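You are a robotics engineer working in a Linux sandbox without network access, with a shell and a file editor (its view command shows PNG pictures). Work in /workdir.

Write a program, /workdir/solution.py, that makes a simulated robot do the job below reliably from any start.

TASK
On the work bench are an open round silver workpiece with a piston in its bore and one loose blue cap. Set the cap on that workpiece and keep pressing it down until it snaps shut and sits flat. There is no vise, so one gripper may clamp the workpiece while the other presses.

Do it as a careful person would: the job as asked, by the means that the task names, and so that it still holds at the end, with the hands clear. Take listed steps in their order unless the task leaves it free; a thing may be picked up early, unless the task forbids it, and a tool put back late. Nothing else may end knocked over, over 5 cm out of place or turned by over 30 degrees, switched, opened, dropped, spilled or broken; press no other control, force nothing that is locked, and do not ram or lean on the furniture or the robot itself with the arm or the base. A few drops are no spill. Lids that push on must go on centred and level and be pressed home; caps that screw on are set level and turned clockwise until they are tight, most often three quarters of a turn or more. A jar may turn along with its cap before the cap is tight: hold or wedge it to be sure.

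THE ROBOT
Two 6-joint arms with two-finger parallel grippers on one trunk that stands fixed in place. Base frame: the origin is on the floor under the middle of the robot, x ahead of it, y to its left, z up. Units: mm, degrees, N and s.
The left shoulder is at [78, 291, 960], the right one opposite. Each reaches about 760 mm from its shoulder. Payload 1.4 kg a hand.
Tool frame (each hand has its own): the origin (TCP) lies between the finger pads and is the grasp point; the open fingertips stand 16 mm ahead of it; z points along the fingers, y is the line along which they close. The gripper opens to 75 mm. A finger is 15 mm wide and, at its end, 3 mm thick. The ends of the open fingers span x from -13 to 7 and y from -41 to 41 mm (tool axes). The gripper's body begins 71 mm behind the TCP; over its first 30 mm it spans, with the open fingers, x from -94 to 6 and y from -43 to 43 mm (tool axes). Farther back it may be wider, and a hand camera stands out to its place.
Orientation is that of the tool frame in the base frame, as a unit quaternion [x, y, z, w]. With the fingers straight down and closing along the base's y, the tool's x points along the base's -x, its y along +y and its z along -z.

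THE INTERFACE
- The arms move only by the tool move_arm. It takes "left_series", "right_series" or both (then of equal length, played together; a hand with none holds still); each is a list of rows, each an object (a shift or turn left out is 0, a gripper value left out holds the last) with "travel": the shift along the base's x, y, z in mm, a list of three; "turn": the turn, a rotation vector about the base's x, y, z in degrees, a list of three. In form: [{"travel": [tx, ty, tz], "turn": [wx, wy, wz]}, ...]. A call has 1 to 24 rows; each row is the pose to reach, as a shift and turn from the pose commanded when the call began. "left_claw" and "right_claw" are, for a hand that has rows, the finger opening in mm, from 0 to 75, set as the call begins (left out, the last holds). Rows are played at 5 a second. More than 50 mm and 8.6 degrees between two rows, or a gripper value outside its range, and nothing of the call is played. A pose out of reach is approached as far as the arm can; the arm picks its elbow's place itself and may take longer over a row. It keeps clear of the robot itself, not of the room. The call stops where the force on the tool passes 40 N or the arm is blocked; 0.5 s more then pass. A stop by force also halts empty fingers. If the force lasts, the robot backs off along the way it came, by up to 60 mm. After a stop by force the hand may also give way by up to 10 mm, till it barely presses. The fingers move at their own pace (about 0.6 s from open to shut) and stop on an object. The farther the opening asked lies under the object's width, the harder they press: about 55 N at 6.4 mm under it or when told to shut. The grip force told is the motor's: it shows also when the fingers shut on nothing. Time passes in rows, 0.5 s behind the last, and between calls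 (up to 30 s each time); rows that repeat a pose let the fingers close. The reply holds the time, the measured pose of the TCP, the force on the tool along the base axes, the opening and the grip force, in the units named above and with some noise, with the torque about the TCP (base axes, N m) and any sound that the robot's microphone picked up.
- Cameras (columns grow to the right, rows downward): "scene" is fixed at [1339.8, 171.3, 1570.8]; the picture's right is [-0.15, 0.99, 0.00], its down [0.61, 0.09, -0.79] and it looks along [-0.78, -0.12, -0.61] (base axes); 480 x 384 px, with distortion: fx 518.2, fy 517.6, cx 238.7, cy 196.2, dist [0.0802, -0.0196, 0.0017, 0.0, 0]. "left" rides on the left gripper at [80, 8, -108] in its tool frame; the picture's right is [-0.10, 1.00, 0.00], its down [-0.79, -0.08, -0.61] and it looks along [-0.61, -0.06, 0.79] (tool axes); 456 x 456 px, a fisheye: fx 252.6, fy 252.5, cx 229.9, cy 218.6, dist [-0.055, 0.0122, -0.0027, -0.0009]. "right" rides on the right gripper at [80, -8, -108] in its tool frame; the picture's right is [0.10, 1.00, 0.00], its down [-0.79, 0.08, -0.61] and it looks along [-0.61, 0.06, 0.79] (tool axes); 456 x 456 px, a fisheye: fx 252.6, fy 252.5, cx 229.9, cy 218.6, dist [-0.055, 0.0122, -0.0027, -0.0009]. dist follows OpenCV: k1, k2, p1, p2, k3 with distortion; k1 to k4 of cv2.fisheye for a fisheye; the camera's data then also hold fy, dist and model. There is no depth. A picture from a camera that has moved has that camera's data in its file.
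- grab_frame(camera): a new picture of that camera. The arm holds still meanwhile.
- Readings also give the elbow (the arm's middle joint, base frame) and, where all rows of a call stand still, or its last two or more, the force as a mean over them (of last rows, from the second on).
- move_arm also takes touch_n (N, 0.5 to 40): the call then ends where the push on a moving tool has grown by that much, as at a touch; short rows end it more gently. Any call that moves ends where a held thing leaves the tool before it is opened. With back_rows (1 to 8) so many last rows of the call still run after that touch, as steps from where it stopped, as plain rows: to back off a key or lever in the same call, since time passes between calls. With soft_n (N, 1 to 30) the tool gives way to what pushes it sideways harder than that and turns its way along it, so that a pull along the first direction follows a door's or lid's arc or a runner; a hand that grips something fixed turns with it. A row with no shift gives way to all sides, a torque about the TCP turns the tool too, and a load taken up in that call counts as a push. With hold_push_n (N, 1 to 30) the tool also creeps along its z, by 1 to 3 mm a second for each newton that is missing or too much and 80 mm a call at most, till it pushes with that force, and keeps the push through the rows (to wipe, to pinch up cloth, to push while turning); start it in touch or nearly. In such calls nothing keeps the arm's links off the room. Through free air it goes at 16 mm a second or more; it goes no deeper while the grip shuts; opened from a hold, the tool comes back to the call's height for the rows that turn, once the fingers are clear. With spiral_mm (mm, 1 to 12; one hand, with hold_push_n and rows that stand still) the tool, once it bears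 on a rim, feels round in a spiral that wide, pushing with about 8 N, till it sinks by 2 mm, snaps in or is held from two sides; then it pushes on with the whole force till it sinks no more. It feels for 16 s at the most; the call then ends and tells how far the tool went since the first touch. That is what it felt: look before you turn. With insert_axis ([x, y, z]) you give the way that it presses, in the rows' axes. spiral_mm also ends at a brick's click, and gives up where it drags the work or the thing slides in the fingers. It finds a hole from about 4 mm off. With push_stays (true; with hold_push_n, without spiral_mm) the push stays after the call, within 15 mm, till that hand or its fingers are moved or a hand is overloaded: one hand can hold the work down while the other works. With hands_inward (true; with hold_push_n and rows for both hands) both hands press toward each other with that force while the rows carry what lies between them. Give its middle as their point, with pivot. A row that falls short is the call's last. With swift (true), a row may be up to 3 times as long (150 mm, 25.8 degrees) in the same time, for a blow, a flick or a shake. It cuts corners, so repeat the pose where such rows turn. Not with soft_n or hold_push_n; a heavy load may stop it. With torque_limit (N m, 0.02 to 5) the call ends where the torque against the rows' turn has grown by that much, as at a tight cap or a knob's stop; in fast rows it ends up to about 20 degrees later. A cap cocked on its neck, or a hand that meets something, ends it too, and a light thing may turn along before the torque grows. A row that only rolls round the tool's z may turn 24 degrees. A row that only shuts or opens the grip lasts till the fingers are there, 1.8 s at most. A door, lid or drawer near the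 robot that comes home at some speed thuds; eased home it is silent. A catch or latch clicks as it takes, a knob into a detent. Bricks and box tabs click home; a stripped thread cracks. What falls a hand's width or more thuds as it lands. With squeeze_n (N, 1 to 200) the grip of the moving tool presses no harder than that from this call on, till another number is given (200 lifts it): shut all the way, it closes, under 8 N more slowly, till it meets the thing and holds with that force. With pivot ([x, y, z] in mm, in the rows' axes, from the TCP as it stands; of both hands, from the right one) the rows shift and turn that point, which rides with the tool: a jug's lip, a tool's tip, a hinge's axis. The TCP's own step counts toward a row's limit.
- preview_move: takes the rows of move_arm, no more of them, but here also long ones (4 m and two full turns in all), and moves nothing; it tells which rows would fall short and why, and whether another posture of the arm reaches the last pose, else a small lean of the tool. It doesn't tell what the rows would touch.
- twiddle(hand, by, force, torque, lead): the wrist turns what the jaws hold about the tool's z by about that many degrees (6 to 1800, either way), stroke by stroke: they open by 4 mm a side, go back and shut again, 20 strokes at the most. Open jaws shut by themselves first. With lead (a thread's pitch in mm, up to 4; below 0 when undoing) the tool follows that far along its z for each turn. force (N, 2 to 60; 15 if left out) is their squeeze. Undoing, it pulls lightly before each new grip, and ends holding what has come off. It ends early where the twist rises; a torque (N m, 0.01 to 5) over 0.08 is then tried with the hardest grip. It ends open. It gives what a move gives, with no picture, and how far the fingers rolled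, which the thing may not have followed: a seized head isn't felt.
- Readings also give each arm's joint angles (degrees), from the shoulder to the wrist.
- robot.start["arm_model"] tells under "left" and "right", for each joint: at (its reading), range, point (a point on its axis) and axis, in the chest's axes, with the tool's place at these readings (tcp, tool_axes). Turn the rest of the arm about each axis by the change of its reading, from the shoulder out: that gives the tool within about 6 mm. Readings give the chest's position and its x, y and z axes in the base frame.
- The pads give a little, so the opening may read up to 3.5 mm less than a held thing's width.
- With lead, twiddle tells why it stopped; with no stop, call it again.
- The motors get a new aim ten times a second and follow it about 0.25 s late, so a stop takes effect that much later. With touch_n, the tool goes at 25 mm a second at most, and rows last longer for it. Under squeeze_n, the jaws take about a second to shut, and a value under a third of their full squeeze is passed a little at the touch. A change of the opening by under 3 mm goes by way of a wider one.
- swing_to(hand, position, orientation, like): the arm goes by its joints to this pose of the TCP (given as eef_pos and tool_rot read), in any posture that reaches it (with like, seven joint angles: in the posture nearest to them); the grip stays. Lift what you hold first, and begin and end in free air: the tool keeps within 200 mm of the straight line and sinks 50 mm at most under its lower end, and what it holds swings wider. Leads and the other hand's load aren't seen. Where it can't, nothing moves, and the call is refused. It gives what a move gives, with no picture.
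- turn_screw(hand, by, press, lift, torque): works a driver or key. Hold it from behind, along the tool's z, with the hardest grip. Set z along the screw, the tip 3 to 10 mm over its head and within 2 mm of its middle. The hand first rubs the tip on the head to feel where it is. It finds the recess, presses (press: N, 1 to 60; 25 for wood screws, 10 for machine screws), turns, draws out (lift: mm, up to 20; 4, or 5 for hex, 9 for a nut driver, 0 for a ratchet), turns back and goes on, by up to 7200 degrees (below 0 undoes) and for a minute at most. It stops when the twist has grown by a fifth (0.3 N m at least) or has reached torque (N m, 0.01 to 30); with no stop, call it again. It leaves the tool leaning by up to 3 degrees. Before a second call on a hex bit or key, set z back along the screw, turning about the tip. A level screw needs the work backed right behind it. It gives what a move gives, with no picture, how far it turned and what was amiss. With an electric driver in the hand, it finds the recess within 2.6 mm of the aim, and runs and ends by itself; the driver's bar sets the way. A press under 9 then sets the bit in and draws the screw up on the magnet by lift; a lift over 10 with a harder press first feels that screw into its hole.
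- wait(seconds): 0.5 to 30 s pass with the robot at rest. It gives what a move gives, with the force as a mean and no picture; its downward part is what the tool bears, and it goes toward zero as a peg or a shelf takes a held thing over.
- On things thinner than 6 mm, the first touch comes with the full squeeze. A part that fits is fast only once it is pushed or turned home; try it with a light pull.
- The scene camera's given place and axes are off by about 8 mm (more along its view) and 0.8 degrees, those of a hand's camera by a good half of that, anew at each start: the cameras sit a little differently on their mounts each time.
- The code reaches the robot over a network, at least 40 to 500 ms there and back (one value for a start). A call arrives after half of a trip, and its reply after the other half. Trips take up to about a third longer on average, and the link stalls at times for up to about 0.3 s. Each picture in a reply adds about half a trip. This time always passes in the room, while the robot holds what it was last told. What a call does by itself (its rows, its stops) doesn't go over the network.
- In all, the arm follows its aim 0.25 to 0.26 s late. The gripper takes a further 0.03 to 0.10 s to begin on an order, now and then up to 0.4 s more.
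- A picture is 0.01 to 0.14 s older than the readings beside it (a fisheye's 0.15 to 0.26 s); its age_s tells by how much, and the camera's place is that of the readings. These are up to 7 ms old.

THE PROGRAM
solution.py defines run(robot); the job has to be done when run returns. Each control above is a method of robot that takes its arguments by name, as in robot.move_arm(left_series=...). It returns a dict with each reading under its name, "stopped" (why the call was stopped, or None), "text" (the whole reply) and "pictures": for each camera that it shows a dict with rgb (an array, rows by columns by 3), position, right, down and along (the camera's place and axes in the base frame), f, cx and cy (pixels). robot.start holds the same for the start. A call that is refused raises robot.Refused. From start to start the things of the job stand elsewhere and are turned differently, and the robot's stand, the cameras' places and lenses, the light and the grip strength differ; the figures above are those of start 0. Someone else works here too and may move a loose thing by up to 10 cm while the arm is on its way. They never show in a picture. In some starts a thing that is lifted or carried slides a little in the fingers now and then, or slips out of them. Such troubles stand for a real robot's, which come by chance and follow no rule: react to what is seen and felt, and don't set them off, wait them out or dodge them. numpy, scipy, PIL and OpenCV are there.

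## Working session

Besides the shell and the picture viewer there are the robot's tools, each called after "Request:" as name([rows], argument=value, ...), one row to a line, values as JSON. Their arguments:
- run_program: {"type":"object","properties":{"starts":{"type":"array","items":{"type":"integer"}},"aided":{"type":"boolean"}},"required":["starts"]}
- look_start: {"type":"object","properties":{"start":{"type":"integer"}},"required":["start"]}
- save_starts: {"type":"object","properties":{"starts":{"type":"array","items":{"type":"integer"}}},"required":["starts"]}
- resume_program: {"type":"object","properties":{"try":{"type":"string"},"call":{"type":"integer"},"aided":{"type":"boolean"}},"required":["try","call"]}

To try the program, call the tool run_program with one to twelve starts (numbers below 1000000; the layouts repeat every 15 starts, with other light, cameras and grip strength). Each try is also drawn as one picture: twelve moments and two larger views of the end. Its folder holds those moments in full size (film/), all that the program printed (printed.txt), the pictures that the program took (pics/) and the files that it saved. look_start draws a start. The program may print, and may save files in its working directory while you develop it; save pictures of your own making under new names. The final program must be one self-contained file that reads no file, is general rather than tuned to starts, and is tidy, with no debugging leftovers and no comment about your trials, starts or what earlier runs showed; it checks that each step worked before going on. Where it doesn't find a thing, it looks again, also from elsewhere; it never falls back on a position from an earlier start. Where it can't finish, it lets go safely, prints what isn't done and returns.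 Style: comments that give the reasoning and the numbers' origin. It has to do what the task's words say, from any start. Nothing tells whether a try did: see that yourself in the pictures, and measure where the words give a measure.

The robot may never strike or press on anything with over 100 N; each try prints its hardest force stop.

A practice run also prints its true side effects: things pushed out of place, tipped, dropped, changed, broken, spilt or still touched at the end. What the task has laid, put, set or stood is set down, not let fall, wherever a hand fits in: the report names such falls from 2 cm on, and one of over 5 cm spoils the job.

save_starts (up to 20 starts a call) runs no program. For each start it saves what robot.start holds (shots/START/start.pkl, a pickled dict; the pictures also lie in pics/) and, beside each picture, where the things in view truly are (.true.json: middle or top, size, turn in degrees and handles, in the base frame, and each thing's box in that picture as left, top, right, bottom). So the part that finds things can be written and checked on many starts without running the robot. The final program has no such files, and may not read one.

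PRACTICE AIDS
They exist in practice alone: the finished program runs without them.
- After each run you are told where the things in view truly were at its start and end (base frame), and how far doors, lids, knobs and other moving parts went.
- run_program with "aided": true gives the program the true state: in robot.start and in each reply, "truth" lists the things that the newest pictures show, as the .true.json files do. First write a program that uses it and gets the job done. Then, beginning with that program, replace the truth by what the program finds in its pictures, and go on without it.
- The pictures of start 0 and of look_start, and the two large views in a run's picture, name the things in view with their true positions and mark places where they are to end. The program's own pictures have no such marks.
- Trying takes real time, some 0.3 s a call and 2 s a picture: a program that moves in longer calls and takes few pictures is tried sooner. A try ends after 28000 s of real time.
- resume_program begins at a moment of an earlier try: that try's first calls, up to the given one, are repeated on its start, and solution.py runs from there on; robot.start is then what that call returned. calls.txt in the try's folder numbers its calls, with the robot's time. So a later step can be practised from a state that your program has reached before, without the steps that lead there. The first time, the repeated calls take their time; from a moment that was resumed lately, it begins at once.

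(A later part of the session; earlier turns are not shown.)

```bash
cd /workdir/work; ls; wc -l p*.py dev.py; cat p0_head.py p1_camera.py p2_motion.py
```

```text
R_blueness.npy
R_new.npy
R_now.npy
R_p75.npy
R_sqrt.npy
a.png
base0.py
build.sh
dev.py
first.pkl
held.pkl
held_036.pkl
held_046.pkl
kin.py
lib.py
mont.py
o1.txt
o2.txt
p0_head.py
p1_camera.py
p2_motion.py
p3_old.txt
p3_parts.py
p4_work.py
p5_job.py
p5_old.txt
scenes.png
show.sh
slots.py
t1.py
t10.py
t11.py
t12.py
t13.py
t14.py
t15.py
t16.py
t17.py
t18.py
t19.py
t2.py
t20.py
t21.py
t22.py
t23.py
t24.py
t25.py
t26.py
t27.py
t28.py
t29.py
t3.py
t30.py
t31.py
t4.py
t40.py
t41.py
t42.py
t5.py
t50.py
t51.py
t52.py
t53.py
t54.py
t55.py
t56.py
t57.py
t58.py
t59.py
t6.py
t60.py
t7.py
t8.py
t9.py
trueE.pkl
trueW.pkl
trueW2.pkl
vis0.py
wp.png
x1.py
x2.py
x3.py
x4.py
x5.py
x6.py
x7.py
x8.py
x9.py
    8 p0_head.py
  129 p1_camera.py
  284 p2_motion.py
  125 p3_parts.py
  112 p4_work.py
  536 p5_job.py
   32 dev.py
 1226 total
"""Set the blue cap on the silver workpiece and press it home."""
import cv2
import numpy as np
from scipy.ndimage import gaussian_filter, map_coordinates
from scipy.optimize import least_squares, minimize
from scipy.spatial.transform import Rotation

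UP = np.array([0.0, 0.0, 1.0])


def unit(v):
    return v / np.linalg.norm(v, axis=-1, keepdims=True)


def level(v):
    """The horizontal part of a vector."""
    return v * np.array([1.0, 1.0, 0.0])


def tilt(axis):
    """Degrees from the vertical."""
    return np.degrees(np.arccos(min(axis[2], 1.0)))


def turn(rotvec):
    return Rotation.from_rotvec(rotvec).as_matrix()


# ---------------------------------------------------------------- pictures

def camera_pose(picture):
    axes = np.column_stack([picture["right"], picture["down"], picture["along"]])
    return np.array(picture["position"], float), Rotation.from_matrix(axes).as_matrix()


class View:
    """One picture with its camera, at the given pose or at a corrected one."""

    def __init__(self, picture, pose=None):
        self.rgb = picture["rgb"].astype(np.float32)
        self.eye, self.axes = pose or camera_pose(picture)
        self.focal = np.array([picture["f"], picture["fy"]])
        self.centre = np.array([picture["cx"], picture["cy"]])
        self.dist = np.array(picture["dist"], float)
        self.fisheye = picture["model"] == "fisheye"
        self.grey = gaussian_filter(self.rgb.mean(2), 0.5)

    def project(self, points):
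        x, y, z = np.moveaxis((points - self.eye) @ self.axes, -1, 0)
        k = self.dist
        if self.fisheye:
            radius = np.hypot(x, y) + 1e-9
            angle = np.arctan2(radius, z)
            scale = angle * np.polyval([k[3], k[2], k[1], k[0], 1.0], angle ** 2) / radius
            u, v = x * scale, y * scale
        else:
            x, y = x / z, y / z
            r2 = x * x + y * y
            scale = np.polyval([k[4], k[1], k[0], 1.0], r2)
            u = x * scale + 2 * k[2] * x * y + k[3] * (r2 + 2 * x * x)
            v = y * scale + 2 * k[3] * x * y + k[2] * (r2 + 2 * y * y)
        return np.stack([u, v], -1) * self.focal + self.centre

    def rays(self, pixels):
        undistort = cv2.fisheye.undistortPoints if self.fisheye else cv2.undistortPoints
        lens = np.array([[self.focal[0], 0, self.centre[0]], [0, self.focal[1], self.centre[1]], [0, 0, 1]])
        flat = undistort(np.array(pixels, float).reshape(-1, 1, 2), lens, self.dist)[:, 0]
        return unit(np.c_[flat, np.ones(len(flat))] @ self.axes.T)

    def outline(self, points, tangents):
        """Pixels of points on a curve, and the curve's normals in the picture (to its left)."""
        pixels = self.project(points)
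        run = unit(self.project(points + 0.2 * tangents) - pixels)
        return pixels, np.stack([run[..., 1], -run[..., 0]], -1)


def sample(image, pixels):
    return map_coordinates(image, [pixels[..., 1], pixels[..., 0]], order=1, mode="nearest")


def rise(image, pixels, normals, half=0.7):
    """How much the image grows across an edge, along its normals."""
    return sample(image, pixels + half * normals) - sample(image, pixels - half * normals)


def snap_to_edges(image, pixels, normals, reach):
    """For each outline point the steepest rise within `reach` pixels: its place and its height."""
    steps = np.arange(-reach, reach + 0.01, 0.25)
    rises = rise(image, pixels[:, None] + steps[:, None] * normals[:, None], normals[:, None])
    height = rises.max(1)
    # The middle of the peak's upper part is steadier than its very top.
    peak = np.clip(rises - 0.6 * height[:, None], 0, None) * (np.abs(steps - steps[rises.argmax(1), None]) < 1.6)
    found = (peak * steps).sum(1) / (peak.sum(1) + 1e-9)
    return pixels + found[:, None] * normals, height


# ---------------------------------------------------------------- the fingers

def finger_outline(opening):
    """Points and tangents (tool frame) of the fingertips' outline as the hand's camera sees it.
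    Measured in its pictures: the end is 12 mm wide and 2.7 mm thick; going back, the finger
    thickens by 0.18 and widens by 0.78 mm a mm."""
    points, tangents = [], []
    for side in (1, -1):
        inner = side * opening / 2
        corners = np.array([[-6 - 0.78 * 20, inner, -4], [-6, inner, 16], [6, inner, 16],
                            [6, inner + side * 2.7, 16], [6, inner + side * (2.7 + 0.18 * 22), -6]])
        for a, b, count in zip(corners, corners[1:], (12, 4, 3, 12)):
            points += [a + (b - a) * (i + 0.5) / count for i in range(count)]
            tangents += [side * unit(b - a)] * count
    return np.array(points), np.array(tangents)


def find_mount(view, pose, opening):
    """The camera sits some mm off on its mount. Find the offset (camera axes) that puts the dark,
    open fingers where the picture shows them, and the share of their outline that agrees."""
    points, tangents = finger_outline(opening)
    points, tangents = pose[0] + points @ pose[1].T, tangents @ pose[1].T
    normals = view.outline(points, tangents)[1]
    shade = np.log(view.grey + 8)
    steps = np.arange(-12.0, 12.1, 0.75)
    grid = np.stack(np.meshgrid(steps, steps, np.arange(-13.5, 13.6, 1.5)), -1).reshape(-1, 3)
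    pixels = view.project(points - (grid @ view.axes.T)[:, None])
    mount = grid[np.clip(rise(shade, pixels, normals, 1.3), -0.3, 0.3).mean(1).argmax()]

    def drawn(p):     # the offset, and a small roll of the picture about the fingertips
        middle = points.mean(0)
        return view.project(middle + (points - middle) @ turn(view.axes[:, 2] * p[3]).T - view.axes @ p[:3])

    p = np.r_[mount, 0.0]
    for reach in (2.5, 1.5):
        edges, height = snap_to_edges(view.grey, drawn(p), normals, reach)
        weight = np.clip(height / 8, 0, 1)
        p = least_squares(lambda q: np.r_[weight * ((drawn(q) - edges) * normals).sum(1), 20 * q[3]],
                          p, loss="soft_l1", f_scale=0.3, x_scale=[1, 1, 1, 0.01]).x
    agrees = (np.abs(((drawn(p) - edges) * normals).sum(1)) < 0.7) & (height > 4)
    return p[:3], agrees.mean()


# ---------------------------------------------------------------- moving

JOINTS = [0, 1, 3, 4, 5, 6]      # the readings hold a dummy third joint
# N m per radian with which a joint is pulled toward its aim, from how the arm gives under load.
JOINT_STIFFNESS = np.array([80.0, 80.0, 80.0, 10.0, 10.0, 10.0])
ROW_MM, ROW_DEG, MAX_ROWS = 42.0, 7.0, 24     # inside move_arm's 50 mm and 8.6 degrees a row


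class Setback(Exception):
    """A step did not work; the job goes on from a fresh look."""


class Lost(Setback):
    """A part is not where it was, nor near there."""


def turn_between(start, end):
    return Rotation.from_matrix(end @ start.T).as_rotvec()


def pose_gap(start, end):
    return np.r_[end[0] - start[0], turn_between(start[1], end[1])]


def shifted(pose, step):
    return pose[0] + step[:3], turn(step[3:]) @ pose[1]


class Arm:
    """One arm: its kinematics, its camera, its last readings and the pose it was last told to take.

    The hand truly lies up to 30 mm and 6 degrees from its readings. The shift does no harm as long
    as the hand steers by its own camera. The turn is learnt from the level cap and kept in `skew`."""

    def __init__(self, side, start):
        self.side = side
        model = start["arm_model"][side]
        chest, axes = np.array(start["chest position"]), np.array(start["chest axes"])
        self.at = np.radians(model["at"])[JOINTS]
        self.points = chest + np.array(model["point"])[JOINTS] @ axes
        self.axes = unit(np.array(model["axis"])[JOINTS] @ axes)
        self.tool = (chest + np.array(model["tcp"]) @ axes,
                     Rotation.from_matrix((np.array(model["tool_axes"]) @ axes).T).as_matrix())
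        self.foot, shoulder, elbow, wrist = self.points[:4]
        self.shoulder = np.linalg.norm(level(shoulder - self.foot)), shoulder[2]
        self.span = np.linalg.norm(elbow - shoulder) + np.linalg.norm(wrist - elbow)
        from_wrist = self.tool[0] - wrist
        along = from_wrist @ self.tool[1][:, 2]
        self.from_wrist = np.array([np.sqrt(from_wrist @ from_wrist - along ** 2), 0.0, along])
        self.outward = np.array([0.0, np.sign(self.foot[1]), 0.0])
        self.read(start)
        self.aim = self.home = self.pose
        eye, eye_axes = camera_pose(start["pictures"][side])
        self.camera = (eye - self.pose[0]) @ self.pose[1], self.pose[1].T @ eye_axes      # in the tool frame
        self.mount, self.mount_agreement, self.skew = np.zeros(3), 0.0, np.eye(3)
        self.least_reserve = 22.0        # until the skew is known: 6 degrees shift the wrist that far

    def read(self, reply):
        self.pose = (np.array(reply[self.side + "_eef_pos"]),
                     Rotation.from_quat(reply[self.side + "_tool_rot"]).as_matrix())
        self.posture = list(reply[self.side + "_joint angles"])
        self.angles = np.radians(self.posture)[JOINTS]
        self.force = np.array(reply[self.side + "_force"])  # DEV
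        self.opening = reply[self.side + "_grip_width"]

    @property
    def tcp(self):
        return self.pose[0]

    @property
    def hand(self):
        """The tool's axes as they truly lie."""
        return self.pose[1] @ self.skew

    def pose_in(self, picture):
        """The tool's pose as it read when the hand took this picture."""
        eye, eye_axes = camera_pose(picture)
        axes = eye_axes @ self.camera[1].T
        return eye - axes @ self.camera[0], axes

    def view(self, picture):
        """The hand's picture with its camera where it truly was."""
        tcp, axes = self.pose_in(picture)
        hand = axes @ self.skew
        return View(picture, (tcp + hand @ (self.camera[0] + self.camera[1] @ self.mount), hand @ self.camera[1]))

    def calibrate(self, picture):
        """Learn the camera's seat from the open fingers, if they show better than before."""
        offset, agreement = find_mount(self.view(picture), (self.tcp, self.hand), self.opening)
        if agreement > max(self.mount_agreement, 0.5):
            self.mount, self.mount_agreement = self.mount + offset, agreement
        dbg('mount', self.side, self.mount, '%.2f' % agreement)  # DEV

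    def level_by(self, cap):
        """Learn the skew from a cap that truly lies level, unless that would make it over 10 degrees.
        Gives the cap's top as it then lies."""
        tip = turn(np.cross(cap.axis, UP))
        skew = self.pose[1].T @ tip @ self.hand
        if np.degrees(Rotation.from_matrix(skew).magnitude()) > 10:
            return cap.top
        self.skew = skew
        return self.tcp + tip @ (cap.top - self.tcp)

    def forward(self, angles):
        """The tool's pose at these joint angles, and its Jacobian (mm and radians)."""
        spin, shift, lines = np.eye(3), np.zeros(3), []
        for point, axis, angle in zip(self.points, self.axes, angles - self.at):
            lines.append((spin @ point + shift, spin @ axis))
            step = turn(axis * angle)
            shift, spin = shift + spin @ (point - step @ point), spin @ step
        tcp = spin @ self.tool[0] + shift
        jacobian = np.array([np.r_[np.cross(axis, tcp - point), axis] for point, axis in lines]).T
        return (tcp, spin @ self.tool[1]), jacobian

    def heading(self, place):
        return unit(level(place - self.foot))

    def distance(self, place):
        return np.linalg.norm(level(place - self.foot), axis=-1)

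    def attitude(self, place, lean):
        """True tool axes with the fingers pointing away from the arm's foot, leaning that many
        degrees out of the vertical, and closing along a horizontal line."""
        ahead, lean = self.heading(place), np.radians(lean)
        z = ahead * np.sin(lean) - UP * np.cos(lean)
        y = np.cross(UP, ahead)
        return np.column_stack([np.cross(y, z), y, z])

    def reserve(self, place, attitude):
        """How many mm the arm could still stretch with the TCP there. The skew (and 5 mm of sag) set the
        true wrist off the one that is read. With less reserve than 0.7 of that, the true hand hardly
        follows any more, and the elbow may run into its stop."""
        wrists = place - np.array([attitude @ self.skew.T, attitude]) @ self.from_wrist
        read, true = self.span - np.hypot(self.distance(wrists) - self.shoulder[0], wrists[:, 2] - self.shoulder[1])
        return read - max(0.7 * abs(read - true - 5.0) - 4.0, 0.0)

    def lean_for(self, place, point, reserve):
        """The least lean at which this point of the tool gets to the place with so much reserve."""
        for lean in np.arange(0.0, 80.0, 0.5):
            attitude = self.attitude(place, lean)
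            if self.reserve(place - attitude @ point, attitude) >= reserve:
                break
        return lean

    def aim_for(self, place, attitude):
        """The pose to command for a place, drawn toward the arm's foot as far as the reach demands."""
        while self.reserve(place, attitude) < self.least_reserve:
            place = place - self.heading(place) * (self.least_reserve + 0.1 - self.reserve(place, attitude))
        return place, attitude @ self.skew.T

    def gentle_step(self, shift):
        """The step of the aim that shifts the TCP so with the least motion of the joints, at the
        cost of a little lean. At a fixed lean, 1 mm outward has shoulder and elbow work against each
        other by up to 10 mm, which turns into height as soon as one of them sticks."""
        (tcp, axes), jacobian = self.forward(self.angles)
        levers = np.diag(np.maximum(np.linalg.norm(jacobian[:3], axis=0), 100.0))
        # In mm a radian: leaning (about the tool's y) counts like a joint's motion, other turns far more.
        turning = np.array([[2000.0], [200.0], [2000.0]]) * (axes.T @ jacobian[3:])
        terms = np.vstack([30 * jacobian[:3], levers, turning])
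        return jacobian @ np.linalg.lstsq(terms, np.r_[30 * shift, np.zeros(9)], rcond=None)[0]

    def spring_for(self, newtons):
        """The step of the aim at which the soft joints press straight down with this force.
        An aim plainly below the tool would also shove it outward, by half as much again."""
        pose, jacobian = self.forward(self.angles)
        torques = jacobian[:3].T @ (-UP * newtons) / 1000.0
        return pose_gap(pose, self.forward(self.angles + torques / JOINT_STIFFNESS)[0])


class Rig:
    """Both arms behind move_arm, addressed by absolute poses."""

    def __init__(self, robot):
        self.robot = robot
        self.arms = [Arm(side, robot.start) for side in ("right", "left")]
        self.snapped = False

    def other(self, arm):
        return self.arms[arm is self.arms[0]]

    def listen(self, reply):
        self.snapped |= any(line.startswith("heard") and "snap" in line for line in reply["text"].splitlines())
        return reply

    def picture(self, arm):
        """A new picture from the hand. The arm creeps on after a move, so its pose is renewed too."""
        reply = self.listen(self.robot.grab_frame(camera=arm.side))
        dbg_pic(self, arm.side, reply)  # DEV
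        arm.pose = arm.pose_in(reply["pictures"][arm.side])
        return reply["pictures"][arm.side]

    def play(self, paths, claws=None, **options):
        """Take the aims of the arms in `paths` through these poses, a row each."""
        for arm, path in paths.items():
            options[arm.side + "_series"] = [{"travel": gap[:3].tolist(), "turn": np.degrees(gap[3:]).tolist()}
                                             for gap in (pose_gap(arm.aim, pose) for pose in path)]
        for arm, opening in (claws or {}).items():
            options[arm.side + "_claw"] = float(opening)
        try:
            reply = self.listen(self.robot.move_arm(**options))
        except self.robot.Refused as refusal:
            raise Setback(str(refusal))
        for arm in self.arms:
            arm.read(reply)
        for arm, path in paths.items():
            # After a stop, or a row out of reach, the robot counts on from about where the tool is.
            cut_back = reply["stopped"] or arm.side + " hand out of reach" in reply["text"]
            arm.aim = arm.pose if cut_back else path[-1]
        dbg_move(self, paths, reply)  # DEV
        if reply["stopped"]:
            raise Setback(reply["stopped"])

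    def anchor(self, arm):
        """After a stop under load the robot's aim lies up to 15 mm from ours. A swing to the
        very pose that the hand is in, in free air, moves nothing and makes them agree again."""
        try:
            self.robot.swing_to(hand=arm.side, position=arm.tcp.tolist(), like=arm.posture,
                                orientation=Rotation.from_matrix(arm.pose[1]).as_quat().tolist())
        except self.robot.Refused:
            return
        arm.aim = arm.pose

    def move(self, aims, claws=None, row_mm=ROW_MM, rest=2, free=True, **options):
        """Take the aims straight to new poses, and rest there for some rows. After a long move the
        hand sways on in the joints' play for a second more, which the readings don't show."""
        gaps = {arm: pose_gap(arm.aim, aim) for arm, aim in aims.items()}
        if free and any(np.linalg.norm(gap[:3]) > 25 for gap in gaps.values()):
            rest += 6
        rows = max(max(np.linalg.norm(gap[:3]) / row_mm, np.degrees(np.linalg.norm(gap[3:])) / ROW_DEG, 1.0)
                   for gap in gaps.values())
        shares = np.r_[np.linspace(0.0, 1.0, int(np.ceil(rows)) + 1)[1:], np.ones(rest)]
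        paths = {arm: [shifted(arm.aim, gap * share) for share in shares] for arm, gap in gaps.items()}
        for first in range(0, len(shares), MAX_ROWS):
            self.play({arm: path[first:first + MAX_ROWS] for arm, path in paths.items()}, claws, **options)

    def nudge(self, arm, step, **options):
        """Shift the aim by a few mm, gently: a jerk makes the sticking joints jump."""
        self.move({arm: (arm.aim[0] + step, arm.aim[1])}, row_mm=3.0, **options)

    def swing(self, arm, place):
        """Head for a place by the first joint alone, which keeps the tool's height and reach."""
        spin = turn(np.cross(arm.heading(arm.tcp), arm.heading(place)))
        self.move({arm: (arm.foot + spin @ (arm.aim[0] - arm.foot), spin @ arm.aim[1])}, row_mm=8.0)

    def bear(self, arm, newtons):
        """Let the tool bear straight down with a light force, or with none."""
        self.move({arm: shifted(arm.pose, arm.spring_for(newtons))}, row_mm=5.0, free=False)

    def stroke(self, arm, newtons):
        """Press straight down with a force that rises, stays for a second and eases off again.
        This takes one call, since an arm that stays under such a load counts as blocked."""
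        pushes = np.r_[np.linspace(4.0, newtons, 9), np.full(4, newtons), np.linspace(newtons, 3.0, 9), 3.0, 3.0]
        self.play({arm: [shifted(arm.pose, arm.spring_for(push)) for push in pushes]})

    def go(self, arm, place, attitude, within=(3.0, 4.0), row_mm=20.0, **options):
        """Bring the TCP to a place in free air, within so many mm (sideways, in height).
        Friction holds the tool up to 3 mm beside its aim and 15 mm above or below it,
        so the aim is moved on by what the readings still lack."""
        place, axes = arm.aim_for(place, attitude)
        if np.linalg.norm(place - arm.tcp) > 12 or np.degrees(np.linalg.norm(turn_between(arm.aim[1], axes))) > 2.2:
            self.move({arm: (place, axes)}, row_mm=row_mm, **options)
        stuck = False
        for _ in range(16):
            miss, height = place - arm.tcp, arm.tcp[2]
            off_side, off_height = np.linalg.norm(miss[:2]) > within[0], abs(miss[2]) > within[1]
            if not off_side and not off_height:
                return
            lift = 0.65 * miss[2] + 1.5 * np.sign(miss[2]) * (stuck and off_height)
            step = np.clip((0.75 if off_side else 0.3) * level(miss) + UP * lift, -6.0, 6.0)
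            self.move({arm: shifted(arm.aim, arm.gentle_step(step))}, row_mm=3.0)
            stuck = abs(arm.tcp[2] - height) < 0.7
            if np.linalg.norm(arm.aim[0] - arm.tcp) > 36:        # the joints then push with over 4 N
                raise Setback("the %s hand is held up" % arm.side)
        dbg('go gave up', place - arm.tcp)  # DEV

    def lower(self, arm, place):
        """Come straight down in small steps until the TCP is there or something bears it."""
        for _ in range(30):
            miss = place - arm.tcp
            if miss[2] > -0.5 or arm.tcp[2] - arm.aim[0][2] > 21:
                return
            self.nudge(arm, 0.6 * level(miss) - UP * np.clip(-0.4 * miss[2], 2.5, 6.0))
```

```bash
cd /workdir/work; cat p3_parts.py p4_work.py
```

```text
# ---------------------------------------------------------------- the two parts

# Both parts are 40 mm across. A part's place is the middle of its top; depths count down from there.
RADIUS = 20.0
DISC, CAP_HEIGHT, SPIGOT_RADIUS = 10.0, 13.0, 12.0      # the cap: a disc on a short spigot
WORK_HEIGHT, GROOVE = 25.0, 9.3                         # the workpiece, and the groove round its side
EDGE = 0.2                       # the edges are broken, so outlines lie this far inside the corners
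# Ways in which a fallen cap may lean: 40 and 70 degrees from the vertical, all round.
TIPPED = [np.array([np.sin(tip) * np.cos(way), np.sin(tip) * np.sin(way), np.cos(tip)])
          for tip in np.radians([40, 70]) for way in np.radians(np.arange(0, 360, 45))]


class Sighting:
    """A part as fitted to one picture, and how well the picture bears it out (0 to 1)."""

    def __init__(self, top, axis, quality):
        self.top, self.axis, self.quality = top, axis, quality


def facing(top, axis, eye):
    """Axes of a round part (as rows): toward the eye, sideways, and along its axis."""
    side = unit(np.cross(axis, eye - top))
    return np.stack([np.cross(side, axis), side, np.broadcast_to(axis, side.shape)], -2)


def arc(radius, depth, first, last, count):
    """Points and tangents of an arc, in a part's axes; angles in degrees from the near side."""
    angles = np.radians(first + (last - first) * (np.arange(count) + 0.5) / count)
    cos, sin, sense = np.cos(angles), np.sin(angles), np.sign(last - first)
    return np.stack([np.c_[radius * cos, radius * sin, np.full(count, -depth)],
                     sense * np.c_[-sin, cos, np.zeros(count)]], 1)


def flanks(radius, upper, lower, distance, count):
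    """The same for the two straight sides of a cylinder seen from that distance."""
    near = radius ** 2 / distance
    wide = np.sqrt(radius ** 2 - near ** 2)
    return np.array([[[near, side * wide, -depth], [0.0, 0.0, side]]
                     for side in (1, -1) for depth in np.linspace(upper, lower, count)])


def cylinder_outline(radius, upper, lower, eye, count):
    """Its outline against the background, anticlockwise as seen from `eye` (in the part's axes)."""
    end = np.degrees(np.arccos(radius / eye[0]))
    top = (end, 360 - end) if eye[2] > -upper else (end, -end)
    bottom = (-end, end) if eye[2] > -lower else (360 - end, end)
    return np.concatenate([arc(radius - EDGE, upper + EDGE, *top, count),
                           arc(radius - EDGE, lower - EDGE, *bottom, count),
                           flanks(radius, upper + 1.0, lower - 1.0, eye[0], count // 5)])


def cap_outline(eye):
    """The cap's outline: that of the disc and, where it shows below the disc, the spigot's."""
    def crosses(points, radius, upper, lower):      # whether the line of sight meets that cylinder
        along = points[:, None] + np.linspace(-40, 40, 161)[:, None] * unit(points - eye)[:, None]
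        return ((np.hypot(along[..., 0], along[..., 1]) < radius)
                & (along[..., 2] < -upper) & (along[..., 2] > -lower)).any(1)

    disc = cylinder_outline(RADIUS, 0.0, DISC, eye, 40)
    spigot = cylinder_outline(SPIGOT_RADIUS, DISC - 1.0, CAP_HEIGHT, eye, 20)
    return np.concatenate([disc[~crosses(disc[:, 0], SPIGOT_RADIUS + 1.0, DISC - 1.0, CAP_HEIGHT)],
                           spigot[~crosses(spigot[:, 0], RADIUS, 0.0, DISC + 0.5)]])


def red_and_blue(view):
    """The two channels, balanced so that grey things, light or dark, have as much of each."""
    red, blue = view.rgb[..., 0], view.rgb[..., 2]
    return red * np.median((blue / (red + 1))[view.grey > 60]), blue


def blueness(view):
    """About 0.6 on the cap's side, 0.2 or more on its top, which mirrors the room, and under 0.1
    on grey metal."""
    red, blue = red_and_blue(view)
    return (blue - red) / (blue + red + 20)


def fit_cap(view, top, axis=UP, firmness=1.0):
    """Fit the cap's outline to the blue edges near a guess. Its known size gives the distance.
    `firmness` is how hard the axis is held to the guess."""
    # Scaled so, the bright top and the dark side stand out about equally from the grey round them.
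    red, blue = red_and_blue(view)
    drab = gaussian_filter((red - blue) / ((red + blue + 20) / 150) ** 0.75, 0.5)
    scale = view.focal[0] / np.linalg.norm(top - view.eye)        # pixels a mm
    guess = axis
    for reach in (5 * scale + 1, 3 * scale + 1, 2.5, 1.5):
        axes = facing(top, axis, view.eye)
        eye = axes @ (view.eye - top)
        if not 2 * RADIUS < eye[0] < 3000:
            return Sighting(top, axis, 0.0)
        points, tangents = np.moveaxis(cap_outline(eye) @ axes, 1, 0)
        pixels, normals = view.outline(top + points, tangents)
        edges, height = snap_to_edges(drab, pixels, -normals, reach)
        edges -= 0.25 * normals       # the blur lets the brighter bench eat so many pixels of the cap
        weight = np.clip(height / (0.6 * max(np.median(height), 5.0)), 0, 1) ** 2

        def misfit(p):
            tip = turn(p[3:] @ axes[:2])
            miss = ((view.project(top + p[:3] + points @ tip.T) - edges) * normals).sum(1)
            return np.r_[weight * miss, 8 * firmness * (tip @ axis - guess)]

        fit = least_squares(misfit, np.zeros(5), loss="soft_l1", f_scale=0.3, x_scale=[1, 1, 1, 0.03, 0.03])
        top, axis = top + fit.x[:3], turn(fit.x[3:] @ axes[:2]) @ axis
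    agrees = (np.abs(fit.fun[:-3]) < 0.8) & (weight > 0.4)
    inside = (sample(blueness(view), (pixels + 2 * pixels.mean(0)) / 3) > 0.12).mean()
    return Sighting(top, axis, agrees.mean() * inside)


def find_caps(view, axes=(UP,)):
    """Every blue patch that has the cap's outline, with its axis near one of those given."""
    count, labels, stats, middles = cv2.connectedComponentsWithStats((blueness(view) > 0.28).astype(np.uint8))
    found = []
    for i in range(1, count):
        if not 40 < stats[i, cv2.CC_STAT_AREA] < 12000:
            continue
        ray = view.rays(middles[i])[0]
        side = unit(np.cross(ray, UP))
        spread = view.rays(np.argwhere(labels == i)[:, ::-1]) @ np.column_stack([side, np.cross(ray, side)])
        distance = 2 * RADIUS / (np.ptp(spread, axis=0).max() + 1 / view.focal[0])
        firmness = (distance / 150) ** 3 if len(axes) == 1 else 0.05
        fits = [fit_cap(view, view.eye + ray * distance + axis * DISC / 2, axis, firmness) for axis in axes]
        found.append(max(fits, key=lambda cap: cap.quality))
    return [cap for cap in found if cap.quality > 0.5]


# The workpiece's edges, in its own axes: the rim, the bore, the groove round its side, its foot,
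# its sides and the piston's pin. Each run of six points is judged as one stretch.
WORK_EDGES = np.concatenate([
    arc(19.9, 0.3, 0, 360, 48), arc(13.1, 0.0, -55, 55, 12), arc(12.4, 0.7, 55, 305, 24),
    arc(RADIUS, GROOVE, -75, 75, 18), arc(19.8, WORK_HEIGHT - 0.4, -75, 75, 18),
    flanks(RADIUS, 1.5, WORK_HEIGHT - 2.0, 150.0, 18), flanks(3.0, 1.5, 4.0, 150.0, 3)])


def edge_field(view):
    """Silver on aluminium gives faint edges, now light, now dark. So only their direction is
    kept, as a complex number of twice its angle, scaled by the contrast round about. Coloured
    things are left out."""
    shade = np.log(view.grey + 20)
    slope = cv2.Sobel(shade, cv2.CV_32F, 1, 0) + 1j * cv2.Sobel(shade, cv2.CV_32F, 0, 1)
    power, lit = np.abs(slope) ** 2, view.grey > 60
    field = slope ** 2 / (gaussian_filter(power, 1.5) + 3 * np.percentile(power[lit], 40))
    hue = np.diff(np.log(view.rgb + 20), axis=2)
    coloured = np.linalg.norm(hue - np.median(hue[lit], 0), axis=2) > 0.35
    field[cv2.dilate(coloured.astype(np.uint8), np.ones((5, 5))) > 0] = 0
    return field


def work_match(view, field, tops, axis, ceiling=0.5):
    """How well the field runs along the workpiece's edges, for each of these places. Plain
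    stripes count for nothing, and no stretch counts for more than `ceiling`."""
    edges = WORK_EDGES @ facing(tops, axis, view.eye)[..., None, :, :]
    pixels, normals = view.outline(tops[..., None, :] + edges[..., 0, :], edges[..., 1, :])
    seen = sample(field, pixels)
    agreement = ((seen - seen.mean(-1, keepdims=True)) * (normals[..., 0] - 1j * normals[..., 1]) ** 2).real
    return np.tanh(agreement.reshape(*tops.shape[:-1], -1, 6).mean(-1) / ceiling).mean(-1)


def fit_work(view, field, guess, height, leeway):
    """Refine a guess of the workpiece's place. Its bore looks much like the whole of it farther
    off, so its top is held within `leeway` mm of the height expected."""
    axes = facing(guess, UP, view.eye)
    ray = unit(guess - view.eye)
    # Steps that move the outline by about a pixel: across the view, along it, and tipping.
    pixel = np.linalg.norm(guess - view.eye) / view.focal[0]
    steps = pixel * np.array([axes[1], np.cross(ray, axes[1]), ray * pixel * view.focal[0] / RADIUS])
    tips = pixel / RADIUS * axes[:2]

    def place(p):
        return guess + p[:3] @ steps, turn(p[3:] @ tips) @ UP

    def cost(p, field):
        top, axis = place(p)
        return (0.05 * (p[3:] ** 2).sum() + 0.05 * ((top[2] - height) / leeway) ** 4
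                - work_match(view, field, top, axis))

    p = np.zeros(5)
    for blur in (1.5, 0.7):
        fit = minimize(cost, p, args=(gaussian_filter(field, blur),), method="Nelder-Mead",
                       options={"initial_simplex": p + blur * np.eye(6, 5), "xatol": 0.03, "fatol": 1e-4})
        p = fit.x
    # What the held cap hides does not count against it.
    top, axis = place(p)
    shown = sample((field != 0).astype(float), view.project(top + WORK_EDGES[:, 0] @ facing(top, axis, view.eye)))
    return Sighting(top, axis, -fit.fun / max(shown.mean(), 0.7))


def bench_share(view, known, spots, radii):
    """For each spot, how much of these rings round it has the shade that the bench has round
    `known`. The floor is about half as bright; the median passes over the bench's slots."""
    def rings(middles, radii):
        return view.project(middles[..., None, :] + np.concatenate([arc(r, 0.0, 0, 360, 16)[:, 0] for r in radii]))

    shade = np.log(cv2.medianBlur(view.rgb.astype(np.uint8), 9) + 20.0)
    usual = np.median([sample(shade[..., i], rings(known, (40, 50))) for i in range(3)], axis=1)
    alike = np.pad((np.abs(shade - usual).max(2) < 0.3)[1:-1, 1:-1], 1)       # nothing outside the picture
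    return sample(alike.astype(float), rings(spots, radii)).mean(-1)


def find_work(view, around, within, heights, allowed=None):
    """The best match at most `within` mm from a place, within `heights` mm of its height, and
    among the places that the function `allowed` lets pass."""
    field = edge_field(view)
    soft = gaussian_filter(field, 1.2)
    # Try every second pixel, at distances 7 % apart; beyond 450 mm too little of it shows.
    rays = view.rays(np.argwhere(view.grey[::2, ::2] > 30)[:, ::-1] * 2)
    distances = np.linalg.norm(around - view.eye) * 1.07 ** np.arange(-15, 16)
    tops = (view.eye + rays[:, None] * distances[(distances > 80) & (distances < 450), None]).reshape(-1, 3)
    tops = tops[(np.linalg.norm((tops - around)[:, :2], axis=1) < within)
                & (np.abs(tops[:, 2] - around[2]) < heights + 0.035 * abs(view.eye[2] - around[2]))]
    if allowed and len(tops):
        tops = tops[allowed(tops)]
    if not len(tops):
        return Sighting(around, UP, 0.0)
    scores = np.concatenate([work_match(view, soft, part, UP) for part in np.array_split(tops, len(tops) // 2000 + 1)])
    found = []
    for _ in range(3):
        best = tops[scores.argmax()]
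        found.append(fit_work(view, field, best, around[2], heights))
        scores[np.linalg.norm(unit(tops - view.eye) - unit(best - view.eye), axis=1) * view.focal[0] < 6] = -1
    find_work.all = found  # DEV
    return max(found, key=lambda work: work.quality)


def gap_under(view, cap):
    """How high the cap's disc stands over the rim of a workpiece right under it, judged by the
    thin line of the groove; and how many times that line stands out from the plain side."""
    gaps = np.arange(-3.0, 7.0, 0.1)
    ring = arc(RADIUS, DISC + GROOVE, -60, 60, 40)[:, 0] @ facing(cap.top, cap.axis, view.eye)
    shade = np.log(view.grey + 20)
    above, on, below = (sample(shade, view.project(cap.top + ring - (gaps[:, None, None] + step) * cap.axis))
                        for step in (-1.0, 0.0, 1.0))
    # The groove is dark in places and glints in others; glints must not outweigh the rest.
    line = np.sqrt(np.abs(on - (above + below) / 2)).mean(1)
    line = gaussian_filter(line, 3.0)
    return gaps[line.argmax()], line.max() / np.median(line)
```

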